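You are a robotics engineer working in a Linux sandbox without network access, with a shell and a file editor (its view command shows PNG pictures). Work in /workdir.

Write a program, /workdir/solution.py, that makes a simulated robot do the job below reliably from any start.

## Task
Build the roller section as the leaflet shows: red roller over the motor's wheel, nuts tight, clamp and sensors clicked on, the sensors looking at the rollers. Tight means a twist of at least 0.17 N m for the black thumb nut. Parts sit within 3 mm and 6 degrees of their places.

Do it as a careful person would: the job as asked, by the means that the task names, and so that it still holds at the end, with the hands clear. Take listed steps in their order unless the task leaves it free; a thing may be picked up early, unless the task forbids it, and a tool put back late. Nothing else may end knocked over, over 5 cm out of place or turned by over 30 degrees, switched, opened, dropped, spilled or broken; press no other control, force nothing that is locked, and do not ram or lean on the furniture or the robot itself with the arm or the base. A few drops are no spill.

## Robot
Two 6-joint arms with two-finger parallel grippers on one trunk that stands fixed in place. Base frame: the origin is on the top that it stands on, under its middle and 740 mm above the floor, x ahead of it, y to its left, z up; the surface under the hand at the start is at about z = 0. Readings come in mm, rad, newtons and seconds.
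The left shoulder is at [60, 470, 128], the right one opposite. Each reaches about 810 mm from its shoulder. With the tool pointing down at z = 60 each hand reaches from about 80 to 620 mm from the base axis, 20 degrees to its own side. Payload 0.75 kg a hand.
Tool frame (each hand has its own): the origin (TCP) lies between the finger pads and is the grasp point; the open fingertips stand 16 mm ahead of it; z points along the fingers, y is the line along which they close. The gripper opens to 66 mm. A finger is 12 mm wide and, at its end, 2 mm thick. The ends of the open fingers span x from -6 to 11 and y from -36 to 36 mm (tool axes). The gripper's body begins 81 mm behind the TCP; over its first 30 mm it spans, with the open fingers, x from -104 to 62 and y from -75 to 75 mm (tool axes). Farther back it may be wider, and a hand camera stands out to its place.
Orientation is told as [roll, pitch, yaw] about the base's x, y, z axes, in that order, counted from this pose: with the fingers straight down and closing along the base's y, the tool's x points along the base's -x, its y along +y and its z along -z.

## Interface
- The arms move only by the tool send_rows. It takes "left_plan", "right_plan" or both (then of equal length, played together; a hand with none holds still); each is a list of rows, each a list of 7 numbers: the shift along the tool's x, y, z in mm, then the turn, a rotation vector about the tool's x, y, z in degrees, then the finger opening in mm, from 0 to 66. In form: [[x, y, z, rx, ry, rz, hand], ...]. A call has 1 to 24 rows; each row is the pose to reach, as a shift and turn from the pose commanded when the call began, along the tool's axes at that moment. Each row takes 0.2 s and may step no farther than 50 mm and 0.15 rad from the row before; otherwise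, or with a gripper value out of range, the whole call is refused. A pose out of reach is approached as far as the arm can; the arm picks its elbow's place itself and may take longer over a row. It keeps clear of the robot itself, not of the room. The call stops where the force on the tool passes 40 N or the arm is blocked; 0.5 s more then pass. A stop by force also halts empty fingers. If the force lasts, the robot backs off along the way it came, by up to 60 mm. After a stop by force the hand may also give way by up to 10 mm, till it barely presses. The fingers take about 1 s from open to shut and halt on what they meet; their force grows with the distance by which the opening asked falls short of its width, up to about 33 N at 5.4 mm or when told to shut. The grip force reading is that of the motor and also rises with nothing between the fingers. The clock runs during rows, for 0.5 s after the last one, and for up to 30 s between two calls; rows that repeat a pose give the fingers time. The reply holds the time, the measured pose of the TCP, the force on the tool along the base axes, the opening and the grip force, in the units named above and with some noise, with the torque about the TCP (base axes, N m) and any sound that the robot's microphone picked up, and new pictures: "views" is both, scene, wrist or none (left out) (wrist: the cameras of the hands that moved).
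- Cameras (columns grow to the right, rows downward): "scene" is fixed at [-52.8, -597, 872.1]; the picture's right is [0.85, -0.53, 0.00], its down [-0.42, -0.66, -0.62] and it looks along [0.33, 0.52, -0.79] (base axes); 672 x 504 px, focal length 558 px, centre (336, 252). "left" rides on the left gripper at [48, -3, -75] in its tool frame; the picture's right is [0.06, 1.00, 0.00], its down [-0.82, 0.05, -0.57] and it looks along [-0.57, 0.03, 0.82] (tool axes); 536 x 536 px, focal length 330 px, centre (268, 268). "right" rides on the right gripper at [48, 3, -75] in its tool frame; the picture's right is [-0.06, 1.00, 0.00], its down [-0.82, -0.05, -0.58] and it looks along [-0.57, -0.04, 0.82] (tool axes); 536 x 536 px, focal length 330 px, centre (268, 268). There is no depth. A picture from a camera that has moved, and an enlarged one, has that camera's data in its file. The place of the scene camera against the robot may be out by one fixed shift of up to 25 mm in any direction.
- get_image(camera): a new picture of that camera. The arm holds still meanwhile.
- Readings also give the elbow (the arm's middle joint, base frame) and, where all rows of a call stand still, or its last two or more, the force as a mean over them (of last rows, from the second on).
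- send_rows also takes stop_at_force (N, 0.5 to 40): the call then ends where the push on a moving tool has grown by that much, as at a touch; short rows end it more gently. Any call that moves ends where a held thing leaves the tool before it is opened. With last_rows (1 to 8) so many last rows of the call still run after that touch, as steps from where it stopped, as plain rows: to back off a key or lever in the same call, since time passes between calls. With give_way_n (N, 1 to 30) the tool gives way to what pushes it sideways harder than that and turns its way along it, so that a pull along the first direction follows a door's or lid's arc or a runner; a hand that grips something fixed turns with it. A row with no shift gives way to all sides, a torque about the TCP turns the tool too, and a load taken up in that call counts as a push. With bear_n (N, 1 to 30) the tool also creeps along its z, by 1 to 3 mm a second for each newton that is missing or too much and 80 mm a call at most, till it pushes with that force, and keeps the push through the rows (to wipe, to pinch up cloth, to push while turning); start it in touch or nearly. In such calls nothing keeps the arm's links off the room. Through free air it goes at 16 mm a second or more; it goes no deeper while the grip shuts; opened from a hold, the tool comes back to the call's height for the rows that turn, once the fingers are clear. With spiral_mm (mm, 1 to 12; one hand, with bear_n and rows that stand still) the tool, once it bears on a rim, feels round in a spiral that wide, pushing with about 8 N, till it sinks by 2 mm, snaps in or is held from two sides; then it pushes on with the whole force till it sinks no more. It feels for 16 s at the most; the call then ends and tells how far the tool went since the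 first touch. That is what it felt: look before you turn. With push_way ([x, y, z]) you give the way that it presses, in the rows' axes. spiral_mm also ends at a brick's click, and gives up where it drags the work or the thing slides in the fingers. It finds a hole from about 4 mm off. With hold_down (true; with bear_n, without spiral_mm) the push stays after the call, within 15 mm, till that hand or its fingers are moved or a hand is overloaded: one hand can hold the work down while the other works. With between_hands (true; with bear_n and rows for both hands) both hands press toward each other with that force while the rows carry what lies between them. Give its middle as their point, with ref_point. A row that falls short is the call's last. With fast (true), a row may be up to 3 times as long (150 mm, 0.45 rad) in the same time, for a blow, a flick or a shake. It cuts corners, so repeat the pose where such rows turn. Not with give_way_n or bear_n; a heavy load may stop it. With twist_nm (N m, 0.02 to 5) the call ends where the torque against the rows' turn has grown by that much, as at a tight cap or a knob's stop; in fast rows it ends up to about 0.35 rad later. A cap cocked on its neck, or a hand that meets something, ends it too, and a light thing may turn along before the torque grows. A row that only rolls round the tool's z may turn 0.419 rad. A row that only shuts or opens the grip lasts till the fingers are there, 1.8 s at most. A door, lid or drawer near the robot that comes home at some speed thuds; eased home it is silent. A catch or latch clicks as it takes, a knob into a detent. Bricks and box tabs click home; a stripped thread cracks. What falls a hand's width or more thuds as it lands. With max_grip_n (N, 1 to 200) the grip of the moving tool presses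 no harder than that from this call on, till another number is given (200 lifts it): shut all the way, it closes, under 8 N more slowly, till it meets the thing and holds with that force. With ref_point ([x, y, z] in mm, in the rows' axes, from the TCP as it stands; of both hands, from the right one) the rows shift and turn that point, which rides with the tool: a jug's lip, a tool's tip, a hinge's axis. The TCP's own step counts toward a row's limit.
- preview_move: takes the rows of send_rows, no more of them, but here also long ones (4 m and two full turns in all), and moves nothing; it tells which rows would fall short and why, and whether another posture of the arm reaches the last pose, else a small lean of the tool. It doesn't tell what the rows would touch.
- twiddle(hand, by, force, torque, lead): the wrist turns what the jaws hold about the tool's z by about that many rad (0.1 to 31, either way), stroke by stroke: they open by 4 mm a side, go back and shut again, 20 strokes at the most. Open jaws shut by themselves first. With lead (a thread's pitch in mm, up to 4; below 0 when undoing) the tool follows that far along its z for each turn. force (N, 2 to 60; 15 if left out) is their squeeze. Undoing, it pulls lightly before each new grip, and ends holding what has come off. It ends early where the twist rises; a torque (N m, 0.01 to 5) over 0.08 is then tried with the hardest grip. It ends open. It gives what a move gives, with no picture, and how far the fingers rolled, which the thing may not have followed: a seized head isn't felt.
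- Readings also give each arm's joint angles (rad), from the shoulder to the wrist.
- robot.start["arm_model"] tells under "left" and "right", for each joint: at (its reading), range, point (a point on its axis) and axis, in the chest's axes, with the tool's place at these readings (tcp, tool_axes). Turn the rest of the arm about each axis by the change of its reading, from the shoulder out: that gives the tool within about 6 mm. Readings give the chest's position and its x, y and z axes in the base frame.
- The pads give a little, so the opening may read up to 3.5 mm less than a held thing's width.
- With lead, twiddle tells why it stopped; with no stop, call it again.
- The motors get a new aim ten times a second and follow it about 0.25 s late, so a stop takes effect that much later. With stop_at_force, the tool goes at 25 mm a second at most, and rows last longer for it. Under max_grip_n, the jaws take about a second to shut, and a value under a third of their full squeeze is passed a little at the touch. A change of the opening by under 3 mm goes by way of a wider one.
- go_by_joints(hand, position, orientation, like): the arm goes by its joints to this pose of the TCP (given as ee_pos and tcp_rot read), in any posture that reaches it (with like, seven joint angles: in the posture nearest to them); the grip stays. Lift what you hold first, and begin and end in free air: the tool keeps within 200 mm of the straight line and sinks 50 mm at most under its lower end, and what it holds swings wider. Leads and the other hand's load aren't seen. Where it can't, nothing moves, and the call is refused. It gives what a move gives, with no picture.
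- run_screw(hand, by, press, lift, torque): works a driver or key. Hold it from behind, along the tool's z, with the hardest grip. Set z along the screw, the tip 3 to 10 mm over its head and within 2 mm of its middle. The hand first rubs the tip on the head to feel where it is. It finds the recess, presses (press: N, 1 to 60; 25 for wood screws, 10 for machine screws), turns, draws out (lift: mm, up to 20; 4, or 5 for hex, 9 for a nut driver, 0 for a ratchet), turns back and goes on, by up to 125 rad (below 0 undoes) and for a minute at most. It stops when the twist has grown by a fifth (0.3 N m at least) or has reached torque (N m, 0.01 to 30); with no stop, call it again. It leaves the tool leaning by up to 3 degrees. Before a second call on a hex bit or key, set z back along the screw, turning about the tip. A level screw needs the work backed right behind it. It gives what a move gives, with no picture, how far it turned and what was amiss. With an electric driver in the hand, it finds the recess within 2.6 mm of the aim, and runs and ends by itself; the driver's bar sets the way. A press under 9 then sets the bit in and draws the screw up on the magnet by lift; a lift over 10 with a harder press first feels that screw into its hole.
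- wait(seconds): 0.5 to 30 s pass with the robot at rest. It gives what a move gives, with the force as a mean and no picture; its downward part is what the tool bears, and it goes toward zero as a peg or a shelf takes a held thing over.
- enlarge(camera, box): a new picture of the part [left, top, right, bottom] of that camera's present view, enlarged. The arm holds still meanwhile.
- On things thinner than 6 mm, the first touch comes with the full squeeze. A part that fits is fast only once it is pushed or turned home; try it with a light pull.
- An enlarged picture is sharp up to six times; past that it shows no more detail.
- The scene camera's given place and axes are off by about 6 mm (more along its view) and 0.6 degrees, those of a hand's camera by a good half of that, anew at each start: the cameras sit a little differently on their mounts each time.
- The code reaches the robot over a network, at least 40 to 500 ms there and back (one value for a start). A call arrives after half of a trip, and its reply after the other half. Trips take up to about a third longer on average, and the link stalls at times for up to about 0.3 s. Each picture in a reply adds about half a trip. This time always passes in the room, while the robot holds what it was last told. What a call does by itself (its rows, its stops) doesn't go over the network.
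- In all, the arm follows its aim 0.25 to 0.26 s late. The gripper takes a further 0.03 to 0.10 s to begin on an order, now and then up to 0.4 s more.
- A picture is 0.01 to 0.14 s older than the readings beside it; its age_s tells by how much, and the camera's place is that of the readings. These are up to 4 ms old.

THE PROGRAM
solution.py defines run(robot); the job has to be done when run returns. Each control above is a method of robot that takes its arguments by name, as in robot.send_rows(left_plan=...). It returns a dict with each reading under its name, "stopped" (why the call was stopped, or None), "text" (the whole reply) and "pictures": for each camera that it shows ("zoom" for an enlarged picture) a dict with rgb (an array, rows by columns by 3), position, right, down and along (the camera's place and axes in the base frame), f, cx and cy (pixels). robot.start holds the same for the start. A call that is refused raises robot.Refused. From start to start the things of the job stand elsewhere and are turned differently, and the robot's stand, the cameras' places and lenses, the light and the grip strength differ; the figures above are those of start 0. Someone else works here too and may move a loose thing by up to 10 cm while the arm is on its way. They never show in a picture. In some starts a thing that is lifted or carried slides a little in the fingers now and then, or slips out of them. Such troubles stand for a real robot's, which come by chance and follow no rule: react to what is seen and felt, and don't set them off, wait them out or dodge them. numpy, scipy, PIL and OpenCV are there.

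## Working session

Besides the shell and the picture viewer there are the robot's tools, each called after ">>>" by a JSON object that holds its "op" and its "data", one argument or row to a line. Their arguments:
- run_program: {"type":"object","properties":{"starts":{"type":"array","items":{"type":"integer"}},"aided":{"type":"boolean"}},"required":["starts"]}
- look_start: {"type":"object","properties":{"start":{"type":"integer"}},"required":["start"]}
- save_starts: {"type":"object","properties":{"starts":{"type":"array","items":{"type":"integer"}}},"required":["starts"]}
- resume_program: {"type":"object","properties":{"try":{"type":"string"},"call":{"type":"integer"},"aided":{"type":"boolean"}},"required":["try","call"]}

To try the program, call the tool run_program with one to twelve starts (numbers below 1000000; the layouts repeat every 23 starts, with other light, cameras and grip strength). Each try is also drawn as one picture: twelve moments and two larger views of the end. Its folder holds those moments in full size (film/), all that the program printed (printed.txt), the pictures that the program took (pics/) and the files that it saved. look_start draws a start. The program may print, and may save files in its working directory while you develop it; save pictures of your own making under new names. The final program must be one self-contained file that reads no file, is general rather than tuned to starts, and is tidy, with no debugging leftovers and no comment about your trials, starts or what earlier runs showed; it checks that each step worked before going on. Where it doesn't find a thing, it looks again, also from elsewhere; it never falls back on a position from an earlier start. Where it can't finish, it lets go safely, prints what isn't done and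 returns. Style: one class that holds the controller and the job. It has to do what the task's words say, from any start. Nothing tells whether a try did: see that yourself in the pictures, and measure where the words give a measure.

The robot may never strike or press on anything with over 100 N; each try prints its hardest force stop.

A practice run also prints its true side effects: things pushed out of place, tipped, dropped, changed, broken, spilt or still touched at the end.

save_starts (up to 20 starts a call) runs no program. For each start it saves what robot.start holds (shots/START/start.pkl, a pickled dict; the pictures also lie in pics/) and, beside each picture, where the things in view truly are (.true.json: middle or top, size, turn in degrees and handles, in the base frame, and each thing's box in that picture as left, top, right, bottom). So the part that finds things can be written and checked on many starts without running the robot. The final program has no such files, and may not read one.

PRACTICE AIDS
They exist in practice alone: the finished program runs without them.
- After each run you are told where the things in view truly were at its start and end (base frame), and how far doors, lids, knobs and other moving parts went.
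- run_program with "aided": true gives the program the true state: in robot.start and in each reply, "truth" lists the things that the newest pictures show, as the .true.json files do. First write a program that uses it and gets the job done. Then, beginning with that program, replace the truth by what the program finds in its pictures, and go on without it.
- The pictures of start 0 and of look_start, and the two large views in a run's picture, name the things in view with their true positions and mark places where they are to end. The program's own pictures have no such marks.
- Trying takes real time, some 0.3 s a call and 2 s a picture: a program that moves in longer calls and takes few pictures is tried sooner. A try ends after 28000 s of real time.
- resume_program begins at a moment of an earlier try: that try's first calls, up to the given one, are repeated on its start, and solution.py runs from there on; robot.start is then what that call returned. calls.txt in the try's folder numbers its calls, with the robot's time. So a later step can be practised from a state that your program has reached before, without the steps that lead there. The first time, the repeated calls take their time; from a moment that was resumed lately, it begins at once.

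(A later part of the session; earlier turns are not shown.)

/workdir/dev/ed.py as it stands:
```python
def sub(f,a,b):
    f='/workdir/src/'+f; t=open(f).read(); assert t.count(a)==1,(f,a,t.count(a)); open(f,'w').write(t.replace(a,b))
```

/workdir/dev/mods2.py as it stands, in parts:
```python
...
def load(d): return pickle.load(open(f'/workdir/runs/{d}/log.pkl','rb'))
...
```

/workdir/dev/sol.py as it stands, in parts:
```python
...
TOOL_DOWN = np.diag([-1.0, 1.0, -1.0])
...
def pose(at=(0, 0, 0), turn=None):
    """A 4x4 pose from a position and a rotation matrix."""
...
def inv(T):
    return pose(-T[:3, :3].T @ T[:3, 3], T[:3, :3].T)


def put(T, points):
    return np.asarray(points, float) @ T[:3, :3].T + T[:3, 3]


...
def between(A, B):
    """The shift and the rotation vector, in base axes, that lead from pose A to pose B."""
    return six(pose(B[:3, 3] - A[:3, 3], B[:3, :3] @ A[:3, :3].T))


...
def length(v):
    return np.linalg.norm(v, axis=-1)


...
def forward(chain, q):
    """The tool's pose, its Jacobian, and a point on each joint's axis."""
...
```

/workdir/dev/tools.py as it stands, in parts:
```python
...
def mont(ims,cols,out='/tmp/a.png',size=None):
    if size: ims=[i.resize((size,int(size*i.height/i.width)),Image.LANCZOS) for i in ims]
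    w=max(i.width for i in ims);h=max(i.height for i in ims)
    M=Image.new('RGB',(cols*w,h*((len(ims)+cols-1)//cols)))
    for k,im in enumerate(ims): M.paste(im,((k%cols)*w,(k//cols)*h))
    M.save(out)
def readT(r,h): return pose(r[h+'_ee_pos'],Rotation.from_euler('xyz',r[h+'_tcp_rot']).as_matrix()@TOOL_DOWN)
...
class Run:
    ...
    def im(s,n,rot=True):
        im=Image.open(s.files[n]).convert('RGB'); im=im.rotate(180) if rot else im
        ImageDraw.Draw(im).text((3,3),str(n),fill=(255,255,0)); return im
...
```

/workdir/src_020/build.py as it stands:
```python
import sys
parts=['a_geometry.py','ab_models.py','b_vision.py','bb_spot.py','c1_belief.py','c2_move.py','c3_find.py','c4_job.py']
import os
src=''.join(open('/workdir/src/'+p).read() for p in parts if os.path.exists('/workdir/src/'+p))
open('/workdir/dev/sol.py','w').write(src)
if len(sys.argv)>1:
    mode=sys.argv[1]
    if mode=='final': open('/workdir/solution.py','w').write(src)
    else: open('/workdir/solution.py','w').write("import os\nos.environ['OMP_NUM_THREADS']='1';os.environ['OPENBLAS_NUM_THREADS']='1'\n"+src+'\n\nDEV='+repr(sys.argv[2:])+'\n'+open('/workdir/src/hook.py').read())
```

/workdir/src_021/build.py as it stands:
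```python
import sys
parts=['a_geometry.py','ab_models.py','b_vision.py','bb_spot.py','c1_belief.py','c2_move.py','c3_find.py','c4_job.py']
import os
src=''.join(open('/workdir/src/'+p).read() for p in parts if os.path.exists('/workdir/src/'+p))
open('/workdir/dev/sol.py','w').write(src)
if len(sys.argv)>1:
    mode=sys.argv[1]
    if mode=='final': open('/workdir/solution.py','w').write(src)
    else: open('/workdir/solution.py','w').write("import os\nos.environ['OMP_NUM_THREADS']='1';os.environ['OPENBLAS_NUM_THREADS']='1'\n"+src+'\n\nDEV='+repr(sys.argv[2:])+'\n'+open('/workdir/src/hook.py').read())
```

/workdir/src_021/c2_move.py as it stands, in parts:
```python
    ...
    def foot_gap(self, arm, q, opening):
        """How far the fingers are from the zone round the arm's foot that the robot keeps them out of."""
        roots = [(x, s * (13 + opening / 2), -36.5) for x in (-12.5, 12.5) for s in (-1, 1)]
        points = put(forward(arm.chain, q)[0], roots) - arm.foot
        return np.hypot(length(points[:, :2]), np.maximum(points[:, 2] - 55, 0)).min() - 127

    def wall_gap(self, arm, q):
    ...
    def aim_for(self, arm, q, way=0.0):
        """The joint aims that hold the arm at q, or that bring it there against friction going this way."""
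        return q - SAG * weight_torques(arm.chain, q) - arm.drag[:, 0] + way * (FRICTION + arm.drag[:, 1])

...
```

```bash
cd /workdir/dev; cat tools.py v.py; ls /workdir/runs | tail -30; df -h /workdir | tail -1
```

```text
import os; os.environ['OMP_NUM_THREADS']='1'; os.environ['OPENBLAS_NUM_THREADS']='1'
from sol import *
import pickle,time,glob,json,sys
from PIL import Image, ImageDraw
np.set_printoptions(suppress=True,linewidth=200,precision=2)
def overlay(pic,items,others=(),scale=1,rot=True,text=None):
    im=Image.fromarray(np.clip(pic.soft,0,255).astype(np.uint8)).resize(tuple(int(x) for x in pic.size*scale),Image.BICUBIC); d=ImageDraw.Draw(im)
    for k,(m,T) in enumerate(items):
        e=visible_edges(pic,m,T,list(others)+[it for j,it in enumerate(items) if j!=k],gap=4)
        for u,v in e.uv*scale: d.rectangle([u-.5,v-.5,u+.5,v+.5],fill=[(255,255,0),(0,255,255),(255,128,0)][k%3])
    if rot: im=im.rotate(180)
    if text: ImageDraw.Draw(im).text((3,3),text,fill=(255,255,255))
    return im
def mont(ims,cols,out='/tmp/a.png',size=None):
    if size: ims=[i.resize((size,int(size*i.height/i.width)),Image.LANCZOS) for i in ims]
    w=max(i.width for i in ims);h=max(i.height for i in ims)
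    M=Image.new('RGB',(cols*w,h*((len(ims)+cols-1)//cols)))
    for k,im in enumerate(ims): M.paste(im,((k%cols)*w,(k//cols)*h))
    M.save(out)
def readT(r,h): return pose(r[h+'_ee_pos'],Rotation.from_euler('xyz',r[h+'_tcp_rot']).as_matrix()@TOOL_DOWN)
def start(s): return pickle.load(open(f'/workdir/shots/{s}/start.pkl','rb'))

class Run:
    def __init__(s, name):
        s.dir='/workdir/runs/'+name; s.log=pickle.load(open(s.dir+'/log.pkl','rb'))
        files=sorted(f for f in glob.glob(s.dir+'/pics/*.png') if not os.path.basename(f).startswith('000')); files.sort(key=lambda f:int(os.path.basename(f).split('_')[0]))
        s.raw={r['n']:r for r in s.log['raw']}
        s.files=dict(zip(sorted(s.raw),files)); s.meas=s.log['meas']
        if len(files)!=len(s.raw): print('mismatch',len(files),len(s.raw))
    def pic(s,n):
        r=dict(s.raw[n]); r['rgb']=np.array(Image.open(s.files[n]).convert('RGB')); p=as_picture(r); p.rgb=r['rgb']; return p
    def im(s,n,rot=True):
        im=Image.open(s.files[n]).convert('RGB'); im=im.rotate(180) if rot else im
        ImageDraw.Draw(im).text((3,3),str(n),fill=(255,255,0)); return im
NAMES={'gear motor':'motor','pink side frame':'pink frame','green side frame':'green frame','red drive roller':'red roller','steel roller':'steel roller','guide rail':'rail','end stop':'stop','motor clamp':'clamp','black thumb nut':'nut','end sensor':'sensor'}
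def truth(s):
    T={}
    for f in glob.glob(f'/workdir/shots/{s%23}/pics/*.true.json'):
        for t in json.load(open(f))['things']: T[(t['name'],tuple(t['centre']))]=t
    out=[]
    for t in T.values():
        if t['name'] not in NAMES: continue
        n=NAMES[t['name']]; k=KINDS[n]; c=k.model.corners; mid=(c.min(0)+c.max(0))/2
        out.append((n,flat(t['centre'][0],t['centre'][1],k.rests[0],t['yaw'])@pose((-mid[0],-mid[1],0))))
    return out
def show(r,n,names=None,scale=1,last=True):
    """overlay of accepted (or last) fits in picture n"""
    p=r.pic(n); ms={}
    for m in r.meas:
        if m['n'][0]==n and m['name']!='fingers' and (names is None or m['name'] in names):
            key=(m['name'],tuple((m['guess'][:3,3]/20).round()))
            if m['taken'] or key not in ms or not ms[key]['taken']: ms[key]=m
    ms=list(ms.values())
    if not ms: return r.im(n)
    items=[((PLATE if m['name']=='plate' else KINDS[m['name']]).model,m['T']) for m in ms]
    m=ms[0]; view=inv(m['camera'])
    oth=[(fingers(round(m['width']*2)/2),inv(m['mount']))]+[(KINDS[a].model,view@T) for a,T,mo,me in m['things'] if not any(length((view@T)[:3,3]-x['guess'][:3,3])<12 for x in ms)]
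    return overlay(p,items,oth,scale,text=str(n)+' '+' '.join('%s %.2f'%(m['name'],m['support']) for m in ms))

COLS=[(230,50,50),(40,170,40),(50,80,240),(230,160,0),(170,50,200),(0,180,180),(0,0,0),(130,130,130)]
def plot(series,title='',size=(780,230),ylim=None,dots=False):
    im=Image.new('RGB',size,'white'); d=ImageDraw.Draw(im); W,H=size
    X=np.concatenate([np.asarray(x,float) for x,y in series]); Y=np.concatenate([np.asarray(y,float) for x,y in series])
    x0,x1=X.min(),X.max()+1e-9; y0,y1=ylim or (Y.min(),Y.max()+1e-9)
    fx=lambda x:35+(np.asarray(x)-x0)/(x1-x0)*(W-45); fy=lambda y:H-14-(np.asarray(y)-y0)/(y1-y0)*(H-28)
    for v in np.linspace(y0,y1,5): d.line([35,fy(v),W-10,fy(v)],fill=(215,215,215)); d.text((2,fy(v)-5),'%.3g'%v,fill=0)
    for v in np.linspace(x0,x1,6): d.text((fx(v)-12,H-12),'%.4g'%v,fill=0)
    for k,(x,y) in enumerate(series):
        P=list(zip(fx(x),fy(y)))
        if dots:
            for u,v in P: d.ellipse([u-1,v-1,u+1,v+1],fill=COLS[k%8])
        else: d.line(P,fill=COLS[k%8])
    d.text((40,1),title,fill=0); return im
"""v.py RUN cols scale n n ... [box=l,t,r,b] [raw] [names=a,b]"""
from tools import *
r=Run(sys.argv[1]); cols=int(sys.argv[2]); sc=float(sys.argv[3])
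opt=dict(a.split('=') for a in sys.argv[4:] if '=' in a); ims=[]
for a in sys.argv[4:]:
    if '=' in a: continue
    raw=a.endswith('r'); n=int(a.rstrip('r')); n=min(r.files,key=lambda k:abs(k-n))
    if raw: im=Image.open(r.files[n]).convert('RGB').rotate(180).resize((int(536*sc),)*2,Image.BICUBIC)
    else: im=show(r,n,opt['names'].split(',') if 'names' in opt else None,max(1,int(sc))).resize((int(536*sc),)*2,Image.BICUBIC)
    if 'box' in opt: im=im.crop([int(float(x)*sc) for x in opt['box'].split(',')])
    if 'gain' in opt: im=im.point(lambda v:int(255*(v/255)**float(opt['gain'])))
    ImageDraw.Draw(im).text((3,13),str(n),fill=(255,255,0)); ims.append(im)
mont(ims,cols)
017_start12
017_start13
017_start3
017_start8
018_start0
019_start12
020_start26
020_start31
020_start32
020_start33
020_start34
020_start35
020_start36
020_start37
020_start39
020_start40
020_start43
020_start45
021_start54
021_start55
021_start56
021_start58
021_start59
021_start61
021_start63
021_start64
021_start65
021_start66
021_start67
021_start68
/dev/vda        252G  9.4G   72G  12% /
```

```bash
cd /workdir/dev; cat > /tmp/e1.py <<'EOF'
from ed import sub
sub('c2_move.py','''        roots = [(x, s * (13 + opening / 2), -36.5) for x in (-12.5, 12.5) for s in (-1, 1)]
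        points = put(forward(arm.chain, q)[0], roots) - arm.foot
        return np.hypot(length(points[:, :2]), np.maximum(points[:, 2] - 55, 0)).min() - 127
''','''        edges = [(3 - 2 * t + e * (5 + 16 * t), s * (5 + opening / 2), 16 - 66 * t)
                 for t in np.linspace(0, 1, 7) for e in (-1, 1) for s in (-1, 1)]
        points = put(forward(arm.chain, self.aim_for(arm, q))[0], edges) - arm.foot
        return length(np.maximum(np.c_[length(points[:, :2]) - 103, points[:, 2] - 59.5], 0)).min() - 24
''')
EOF
PYTHONPATH=/workdir/dev python /tmp/e1.py; cd /workdir/src; python build.py; cd /workdir/dev; time python plan_test.py roller clamp motor 8 9 13 17 22 2>&1 | awk '$0 ~ /!!!/ || $0 ~ /foot -?[0-9] / || $0 ~ /foot 1[0-9] / || $0 ~ /foot 2[0-9] /'; grep -n "pick .*steel" /workdir/runs/021_start63/dev.txt | tail -8;  grep -n "pick .*steel" /workdir/runs/021_start68/dev.txt | tail -8
```

```text
8 clamp r cost 9.0 w 16 at [ 197. -447.] tilt 16 aside 0 foot 4 wall 1019 q [-0.26  2.59  0.21] place tilt 16 RELAY [165.   0.] -59 11.0s
8 steel roller l cost 3.8 w 22 at [206. 434.] tilt 14 aside 0 foot 20 wall 58 q [-0.2   2.58 -0.1 ] place tilt 16  0.7s
8 steel roller l cost 3.4 w 22 at [187. 388.] tilt 14 aside 0 foot 20 wall 45 q [-0.2   2.58  0.1 ] place tilt 21  0.5s
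9 clamp r cost 6.4 w 16 at [ 206. -433.] tilt 8 aside 0 foot 14 wall 1084 q [-0.34  2.63  0.25] place tilt 8 RELAY [165.   0.] -29 8.2s
9 steel roller l cost 2.2 w 22 at [214. 400.] tilt 0 aside 0 foot 24 wall 84 q [-0.34  2.68  0.24] place tilt 0  1.0s
9 steel roller l cost 2.1 w 22 at [230. 499.] tilt 0 aside 0 foot 26 wall 141 q [-0.33  2.67 -0.34] place tilt 0  0.9s
9 steel roller l cost 2.0 w 22 at [222. 450.] tilt 0 aside 0 foot 23 wall 112 q [-0.36  2.69 -0.05] place tilt 0  0.7s
13 clamp r cost 6.7 w 16 at [ 189. -391.] tilt 8 aside 0 foot 11 wall 1110 q [-0.35  2.63  0.38] place tilt 8 RELAY [165.   0.] -29 8.2s
17 clamp r cost 10.5 w 16 at [ 174. -387.] tilt 16 aside 0 foot 1 wall 1048 q [-0.29  2.61  0.43] place tilt 16 RELAY [165.   0.] -59 10.5s
17 steel roller l cost 6.7 w 22 at [179. 382.] tilt 14 aside 0 foot 2 wall 45 q [-0.28  2.66  0.65] place tilt 21  1.7s
22 steel roller l cost 7.9 w 22 at [177. 389.] tilt 14 aside 0 foot -1 wall 44 q [-0.27  2.64  0.48] place tilt 21  1.1s
728:#1051 t=1708 cpu=114 pick left steel roller cost 2.83 [270.61 425.21 23.50 | -0.00 -0.00 24.72] w 22 at [267.88 423.96  15.  ] aside 0 
779:#1092 t=1780 cpu=121 pick left steel roller cost 2.75 [312.03 334.59 23.50 | -0.00 0.00 24.69] w 22 at [309.3  333.33  15.  ] aside 0 
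825:#1120 t=1831 cpu=128 pick left steel roller cost 2.73 [220.57 292.44 23.50 | 0.00 0.00 25.01] w 22 at [217.85 291.17  15.  ] aside 0 
873:#1154 t=1891 cpu=135 pick left steel roller cost 3.76 [202.54 340.82 23.53 | -2.99 13.62 24.64] w 22 at [196.41 337.99  15.  ] aside 0 
923:#1190 t=1954 cpu=141 pick left steel roller cost 7.76 [184.94 387.35 22.89 | -6.07 27.54 24.38] w 22 at [175.73 383.08  15.32] aside 0 
932:#1193 t=1963 cpu=151 pick left steel roller cost 13.42 [184.50 388.31 22.82 | -13.76 25.76 22.38] w 22 at [175.73 383.08  15.32] aside 0 
894:#1198 t=2477 cpu=133 pick left steel roller cost 3.74 [193.45 343.00 24.01 | -1.39 13.91 11.36] w 22 at [186.8  341.66  15.5 ] aside 0 
944:#1226 t=2544 cpu=141 pick left steel roller cost 7.12 [187.15 392.60 23.32 | -2.81 27.93 11.26] w 22 at [177.19 390.57  15.76] aside 0 
952:#1230 t=2557 cpu=143 pick left steel roller cost 7.92 [182.24 390.13 26.04 | -41.52 7.25 -161.54] w 22 at [177.19 390.57  15.76] aside 0 
961:#1234 t=2571 cpu=158 pick left steel roller cost 11.11 [187.15 392.60 23.32 | -2.81 27.93 11.26] w 22 at [177.19 390.57  15.76] aside 0 
970:#1238 t=2598 cpu=173 pick left steel roller cost 10.29 [184.07 390.77 24.19 | 6.53 14.75 12.39] w 22 at [177.19 390.57  15.76] aside 0 
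979:#1241 t=2620 cpu=191 pick left steel roller cost 9.84 [178.68 388.08 25.34 | -22.51 21.04 -163.89] w 22 at [177.19 390.57  15.76] aside 0 
988:#1245 t=2651 cpu=203 pick left steel roller cost 13.19 [181.96 391.54 26.14 | -40.87 -4.11 -163.78] w 22 at [177.19 390.57  15.76] aside 0 
997:#1248 t=2669 cpu=213 pick left steel roller cost 15.26 [186.94 393.63 23.25 | -10.61 27.08 9.29] w 22 at [177.19 390.57  15.76] aside 0 
real	0m47.968s
user	1m26.485s
sys	0m0.299s
```

```bash
cd /workdir/dev; cat > t80.py <<'EOF'
from tools import *
import re
# stops in single zero rows; force stops
for d in sorted(glob.glob('/workdir/runs/02[01]*')):
    log=pickle.load(open(d+'/log.pkl','rb'))
    for n,name,k,rep in log['calls']:
        rows=k.get('left_plan') or k.get('right_plan')
        if rows and len(rows)==1 and not any(rows[0][:6]) and (rep.get('stopped') or 'out of reach' in rep['text']): print(d[-11:],n,rows[0][6],rep.get('stopped'),re.findall('out of reach[^\n]*',rep['text']))
        if rep.get('stopped') and 'force' in rep['stopped']:
            side='left' if 'left_plan' in k else 'right'
            T=readT(rep,side); print(d[-11:],n,side,rep['stopped'][:200],T[:3,3],np.degrees(between(pose(turn=TOOL_DOWN),T)[3:]),rep[side+'_ft_force'],rep[side+'_wrist_torque'])
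EOF
python t80.py; grep -n -B14 -A8 "force" /workdir/runs/021_start66/dev.txt | cut -c1-260 | head -60
```

```text
020_start31 1328 right stopped in row 9 (right hand): the force on the tool passed its limit at 41 N (the readings are from after the stop); the commanded pose is now the measured one [ 643.5 -328.5   80.2] [  1.16 -22.68   7.12] [7.4, 1.6, 1.9] [-0.04, 0.33, -0.05]
020_start31 1335 right stopped in row 9 (right hand): the force on the tool passed its limit at 44 N (the readings are from after the stop); the commanded pose is now the measured one [ 644.  -330.3   80.3] [  1.13 -22.79   6.68] [8.7, 0.2, 1.3] [0.01, 0.34, -0.04]
020_start31 1342 right stopped in row 8 (right hand): the force on the tool passed its limit at 42 N (the readings are from after the stop); the commanded pose is now the measured one [ 642.5 -331.5   80.1] [  0.91 -22.63   6.97] [6.2, 1.8, 1.3] [-0.02, 0.19, 0.0]
020_start31 1349 right stopped in row 8 (right hand): the force on the tool passed its limit at 40 N (the readings are from after the stop); the commanded pose is now the measured one [ 643.3 -330.9   80. ] [  1.1  -22.68   6.84] [8.1, 1.8, 1.7] [-0.04, 0.3, -0.01]
020_start31 1356 right stopped in row 8 (right hand): the force on the tool passed its limit at 41 N (the readings are from after the stop); the commanded pose is now the measured one [ 643.1 -330.8   80.1] [  1.36 -22.6    6.79] [-3.7, 0.6, -1.4] [-0.06, -0.35, -0.05]
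020_start35 2200 right stopped in row 12 (right hand): the force on the tool passed its limit at 40 N (the readings are from after the stop); the commanded pose is now the measured one [200.   72.9  56.6] [ 1.28 29.49 -5.86] [-3.7, -7.8, 0.6] [0.16, -0.8, -0.15]
020_start35 2222 right stopped in row 12 (right hand): the force on the tool passed its limit at 41 N (the readings are from after the stop); the commanded pose is now the measured one [201.3  71.3  53.6] [ 0.58 28.33 -5.82] [-2.6, -4.5, 1.9] [0.12, -0.88, -0.14]
020_start35 2247 right stopped in row 12 (right hand): the force on the tool passed its limit at 40 N (the readings are from after the stop); the commanded pose is now the measured one [200.7  71.1  53.3] [ 1.52 28.16 -5.43] [-5.2, -9.7, -1.3] [0.14, -0.62, -0.11]
020_start39 1111 left stopped in row 3 (left hand): the force on the tool passed its limit at 45 N (the readings are from after the stop); the commanded pose is now the measured one [329.7 278.9  27.5] [ 0.84 -2.8   1.62] [1.5, -1.0, 3.0] [-0.19, -0.02, 0.06]
020_start39 1124 left stopped in row 3 (left hand): the force on the tool passed its limit at 45 N (the readings are from after the stop); the commanded pose is now the measured one [330.  279.4  27.5] [ 1.01 -2.8   1.46] [1.1, -0.3, 3.4] [-0.2, 0.02, 0.03]
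020_start40 1994 left stopped in row 18 (left hand): the force on the tool passed its limit at 40 N (the readings are from after the stop); the commanded pose is now the measured one [201.6 328.8 113.2] [ 2.29  0.61 24.  ] [3.7, -4.3, -7.1] [-0.12, -0.18, 0.0]
020_start43 1801 right stopped in row 6 (right hand): the force on the tool passed its limit at 40 N (the readings are from after the stop); the commanded pose is now the measured one [ 607.6 -379.8  104. ] [ 1.14 -8.83 11.8 ] [-5.4, -0.2, -0.8] [-0.06, 0.04, 0.02]
020_start43 1806 right stopped in row 7 (right hand): the force on the tool passed its limit at 40 N (the readings are from after the stop); the commanded pose is now the measured one [ 609.5 -377.8  103.9] [ 1.07 -8.83 11.62] [-5.7, -1.0, -1.4] [-0.02, 0.02, -0.02]
020_start43 1811 right stopped in row 7 (right hand): the force on the tool passed its limit at 43 N (the readings are from after the stop); the commanded pose is now the measured one [ 611.1 -377.5  102.3] [ 0.97 -9.77 11.26] [-4.8, -0.1, 0.3] [-0.03, 0.15, 0.03]
020_start43 1816 right stopped in row 8 (right hand): the force on the tool passed its limit at 43 N (the readings are from after the stop); the commanded pose is now the measured one [ 612.9 -377.9  102.2] [ 1.02 -9.88 11.72] [-4.0, -0.7, 1.2] [-0.02, 0.11, 0.02]
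020_start43 1821 right stopped in row 7 (right hand): the force on the tool passed its limit at 40 N (the readings are from after the stop); the commanded pose is now the measured one [ 607.6 -378.9  104. ] [ 0.88 -8.68 11.61] [-5.2, -0.7, -1.0] [-0.07, 0.0, 0.01]
021_start63 408 32.0 None ["out of reach, approached as far as the arm can: row 1 (row 1: the arm can't take that pose from this posture; short by 0.0 mm and 0.052 rad)"]
021_start63 611 32.0 None ["out of reach, approached as far as the arm can: row 1 (row 1: the arm can't take that pose from this posture; short by 0.0 mm and 0.052 rad)"]
021_start66 1453 right stopped in row 8 (right hand): the force on the tool passed its limit at 40 N (the readings are from after the stop); the commanded pose is now the measured one [ 576.4 -380.6   77.1] [ 0.8  -2.35 10.84] [-9.8, -2.9, -2.9] [-0.09, -0.12, 0.06]
1234-   pic [1441] r rail sup 0.86 n 95 move [0.03 0.11 0.01 | -0.07 0.03 0.21] sd [0.55 0.33 0.57 | 1.70 0.25 0.05] 
1235-   pic [1441] r rail sup 0.85 n 98 move [0.19 0.30 0.00 | 0.87 0.15 0.22] sd [1.64 0.94 1.79 | 4.84 0.54 0.05] wide
1236-==== step 16 stop call 1441
1237-#1441 t=2644 cpu=190 fetch stop 
1238-#1441 t=2644 cpu=190 pick right stop cost 3.20 [586.51 -386.06 21.96 | 0.72 -7.98 10.35] w 14 at [ 585.78 -386.2     0.  ] aside 0 
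1239-   pic [1444] r stop sup 0.96 n 130 move [-0.32 -0.31 -0.11 | -0.17 -0.00 0.15] sd [0.09 0.11 0.31 | 0.20 0.25 0.08] 
1240-   pic [1444] r stop sup 0.96 n 130 move [-0.00 -0.03 0.04 | -0.07 -0.00 -0.00] sd [0.08 0.09 0.25 | 0.17 0.25 0.06] 
1241-   pic [1446] r stop sup 0.91 n 162 move [0.07 -0.22 -0.26 | 0.02 0.02 0.00] sd [0.08 0.10 0.22 | 0.15 0.23 0.06] 
1242-   pic [1448] r stop sup 0.84 n 172 move [-0.12 -0.02 -0.19 | 0.03 0.02 0.00] sd [0.07 0.09 0.19 | 0.13 0.22 0.05] 
1243-   #1450 servo 2 calls from [-0.55 -0.65 -0.66 | 0.02 -0.34 -0.07] to [-0.13 0.27 -0.90 | 0.25 -0.69 0.36]
1244-   #1451 fingers 0 -> 12.5 33.3
1245-   pic [1452] r stop sup 0.82 n 144 move [-0.03 0.44 0.10 | 0.13 0.04 -0.25] sd [0.10 0.10 0.18 | 0.17 0.33 0.07] 
1246-   picked True
1247-#1452 t=2666 cpu=191 insert right  
1248:   #1453 send_rows: stopped in row 8 (right hand): the force on the tool passed its limit at 40 N (the readings are from after the stop); the commanded pose is now the measured one stopped in row 8 (right hand): the force on the tool passed its limit at 4
1249:  !! insert: the right arm didn't get there: stopped in row 8 (right hand): the force on the tool passed its limit at 40 N (the readings are from after the stop); the commanded pose is now the measured one
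1250:  !!! mount RuntimeError the right arm didn't get there: stopped in row 8 (right hand): the force on the tool passed its limit at 40 N (the readings are from after the stop); the commanded pose is now the measured one
1251-#1453 t=2669 cpu=192 recover
1252-#1453 t=2669 cpu=192 start_afresh right 25
1253-#1455 t=2672 cpu=192 set_down right 
1254-   pic [1458] r stop sup 0.91 n 145 move [-0.02 0.01 -0.09 | 0.15 0.25 0.18] sd [0.17 0.11 0.21 | 0.19 0.57 0.07] 
1255-   pic [1458] r stop sup 0.91 n 145 move [-0.05 0.04 -0.15 | 0.19 0.37 0.19] sd [0.20 0.13 0.26 | 0.22 0.67 0.07] wide
1256-#1459 t=2687 cpu=193 release right
1257-   #1460 fingers 24.0 -> 23.8 0.0
1258-==== again 16 stop call 1461
```

```bash
cd /workdir/dev; cat > t81.py <<'EOF'
from tools import *
r=Run(sys.argv[1]); N=int(sys.argv[2]); log=r.log
for n,name,k,rep in log['calls']:
    if N-1<=n<=N+2:
        side='left' if 'left_plan' in k or k.get('hand')=='left' else 'right'
        T=readT(rep,side); print(n,name,rep['t'],T[:3,3],np.degrees(between(pose(turn=TOOL_DOWN),T)[3:]),rep[side+'_ft_force'],rep[side+'_wrist_torque'],rep[side+'_joint angles'],rep[side+'_elbow'])
        if n==N: print(rep['text'][:900])
for d in log['drive']:
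    if d['n']==N:
        ch=Bag(**log['chains'][d['side']])
        for q in d['path'][:14]:
            T=forward(ch,q)[0]; print(T[:3,3],np.degrees(between(pose(turn=TOOL_DOWN),T)[3:]),q)
m=[m for m in r.meas if m['n'][0]<=N][-1]; T=m['camera']@inv(m['mount']); print('believed',T[:3,3],np.degrees(between(pose(turn=TOOL_DOWN),T)[3:]))
EOF
python t81.py 021_start66 1453; grep -E "errors|^plate" /workdir/runs/021_start66/dev.txt; ls /workdir/runs/021_start66 /workdir/runs/021_start66/film
```

```text
1452 send_rows 2666.2 [ 590.8 -383.    25.2] [ 0.98 -8.73 11.27] [-7.8, -1.6, 0.4] [0.16, -0.25, -0.08] [0.161, 0.646, 0.0, 1.297, 0.009, 1.047, -0.042] [284.2, -433.4, 332.0]
1453 send_rows 2668.8 [ 576.4 -380.6   77.1] [ 0.8  -2.35 10.84] [-9.8, -2.9, -2.9] [-0.09, -0.12, 0.06] [0.168, 0.616, 0.0, 1.162, 0.012, 1.321, -0.024] [279.9, -429.6, 336.9]
t: 2668.8
left_ee_pos: [282.0, 395.1, 191.7]
left_tcp_rot: [-0.075, 0.008, -0.311]
left_ft_force: [-0.3, 0.5, -0.3]
left_wrist_torque: [0.03, 0.01, 0.01]
left_width: 66.0
left_finger_force: 0.0
left_joint angles: [0.264, -0.398, 0.0, 2.093, 0.075, 1.463, -0.056]
left_elbow: [1.0, 484.6, 426.3]
right_ee_pos: [576.4, -380.6, 77.1]
right_tcp_rot: [0.01, -0.042, 0.189]
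right_ft_force: [-9.8, -2.9, -2.9]
right_wrist_torque: [-0.09, -0.12, 0.06]
right_width: 12.5
right_finger_force: 32.6
right_joint angles: [0.168, 0.616, 0.0, 1.162, 0.012, 1.321, -0.024]
right_elbow: [279.9, -429.6, 336.9]
right joints allow a turn about the tool's z of: [2.967, -2.967]
chest position: [0.1, -0.3, 127.7]
chest axes: [[1.0, 0.0, 0.0], [0.0, 1.0, 0.0], [0.0, 0.0, 1.0]]
stops so far: 1, the hardest at 40 N
stopped in row 8 (right hand): the force on the tool passed its limit at 40 N (the readings are from after 
1454 send_rows 2671.2 [ 579.4 -380.7  115.2] [ 0.78 -3.96 10.78] [-6.3, -2.4, -3.5] [0.13, -0.22, 0.03] [0.168, 0.581, 0.0, 1.096, 0.009, 1.396, -0.024] [274.8, -433.8, 347.6]
1455 go_by_joints 2672.2 [ 579.5 -380.7  115.3] [ 0.78 -3.96 10.78] [8.1, 1.6, 1.8] [0.07, 0.32, 0.0] [0.168, 0.581, 0.0, 1.094, 0.009, 1.396, -0.024] [274.8, -433.8, 347.6]
[ 590.79 -382.96   41.14] [ 0.99 -8.73 11.31] [ 0.16  0.63  1.28  0.01  1.09 -0.04]
[ 590.74 -382.92   63.97] [ 1.01 -8.73 11.34] [ 0.16  0.6   1.24  0.01  1.15 -0.04]
[ 590.7  -382.88   91.06] [ 1.02 -8.74 11.37] [ 0.16  0.58  1.19  0.01  1.22 -0.04]
[ 590.65 -382.85  113.9 ] [ 1.02 -8.74 11.4 ] [ 0.16  0.56  1.14  0.01  1.29 -0.04]
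[ 590.63 -382.82  129.86] [ 1.03 -8.75 11.42] [ 0.16  0.55  1.1   0.01  1.34 -0.04]
[ 579.03 -382.83  129.86] [ 1.03 -8.75 11.41] [ 0.16  0.51  1.18  0.01  1.31 -0.04]
[ 565.23 -382.84  129.86] [ 1.04 -8.75 11.39] [ 0.17  0.46  1.26  0.01  1.27 -0.03]
[ 548.04 -382.84  129.86] [ 1.05 -8.75 11.37] [ 0.17  0.39  1.36  0.01  1.24 -0.03]
[ 527.88 -382.85  129.86] [ 1.06 -8.76 11.35] [ 0.18  0.33  1.46  0.01  1.2  -0.02]
[ 506.54 -382.86  129.86] [ 1.07 -8.76 11.34] [ 0.19  0.26  1.57  0.    1.16 -0.01]
[ 486.38 -382.87  129.86] [ 1.08 -8.77 11.33] [0.2  0.19 1.66 0.   1.14 0.  ]
[ 469.19 -382.88  129.86] [ 1.09 -8.77 11.32] [0.21 0.14 1.73 0.   1.12 0.01]
[ 455.39 -382.89  129.86] [ 1.1  -8.78 11.32] [0.22 0.1  1.79 0.   1.1  0.02]
[ 443.79 -382.89  129.86] [ 1.11 -8.78 11.32] [0.22 0.06 1.83 0.   1.09 0.03]
believed [ 586.66 -386.2    23.37] [ 0.5  -7.2  10.35]
left errors [ 1.82  0.44 -0.27 -4.09 -1.34  0.06] [-0.54 -0.46  0.11  0.04 -0.31 -0.04] [ 0.01 -0.02 -0.06 -0.38] mount [-0.72 0.78 0.37 | 0.37 0.14 0.27] drag [[4.0, -0.7, 4.3, 4.4, 0.2, -0.7], [-0.0, 2.5, 1.4, 1.1, 1.0, -1.4]]
right errors [-0.18  0.32 -0.23 -0.5   1.63  1.04] [-0.21 -0.08  0.17  0.05  0.09  0.04] [-0.   -0.   -0.22 -0.08] mount [-0.24 0.11 -1.55 | -0.26 -0.18 0.16] drag [[-0.8, 1.4, -2.6, 1.0, 0.6, -1.6], [-1.2, 3.3, -2.4, -0.5, 0.8, -1.2]]
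plate [303.87 39.11 15.97 | -0.04 0.01 -90.65]
/workdir/runs/021_start66:
calls.txt
dev.txt
film
film.png
log.pkl
pics
printed.txt
solution.py
state_0.pkl
state_1.pkl
state_10.pkl
state_11.pkl
state_12.pkl
state_13.pkl
state_14.pkl
state_15.pkl
state_16.pkl
state_17.pkl
state_18.pkl
state_19.pkl
state_2.pkl
state_20.pkl
state_3.pkl
state_4.pkl
state_5.pkl
state_6.pkl
state_7.pkl
state_8.pkl
state_9.pkl

/workdir/runs/021_start66/film:
00_0s.png
01_81s.png
02_140s.png
03_297s.png
04_566s.png
05_776s.png
06_1059s.png
07_1305s.png
08_1785s.png
09_2440s.png
10_2714s.png
11_3024s.png
```

```bash
cd /workdir/dev; python - <<'EOF'
from tools import *
d='/workdir/runs/021_start66/'
ims=[Image.open(d+'film/10_2714s.png').convert('RGB'),Image.open(d+'film/09_2440s.png').convert('RGB')]
print(ims[0].size)
r=Run('021_start66')
ims+=[r.im(1444),r.im(1458)]
mont(ims,2,size=700)
EOF
```

```text
(640, 400)
```

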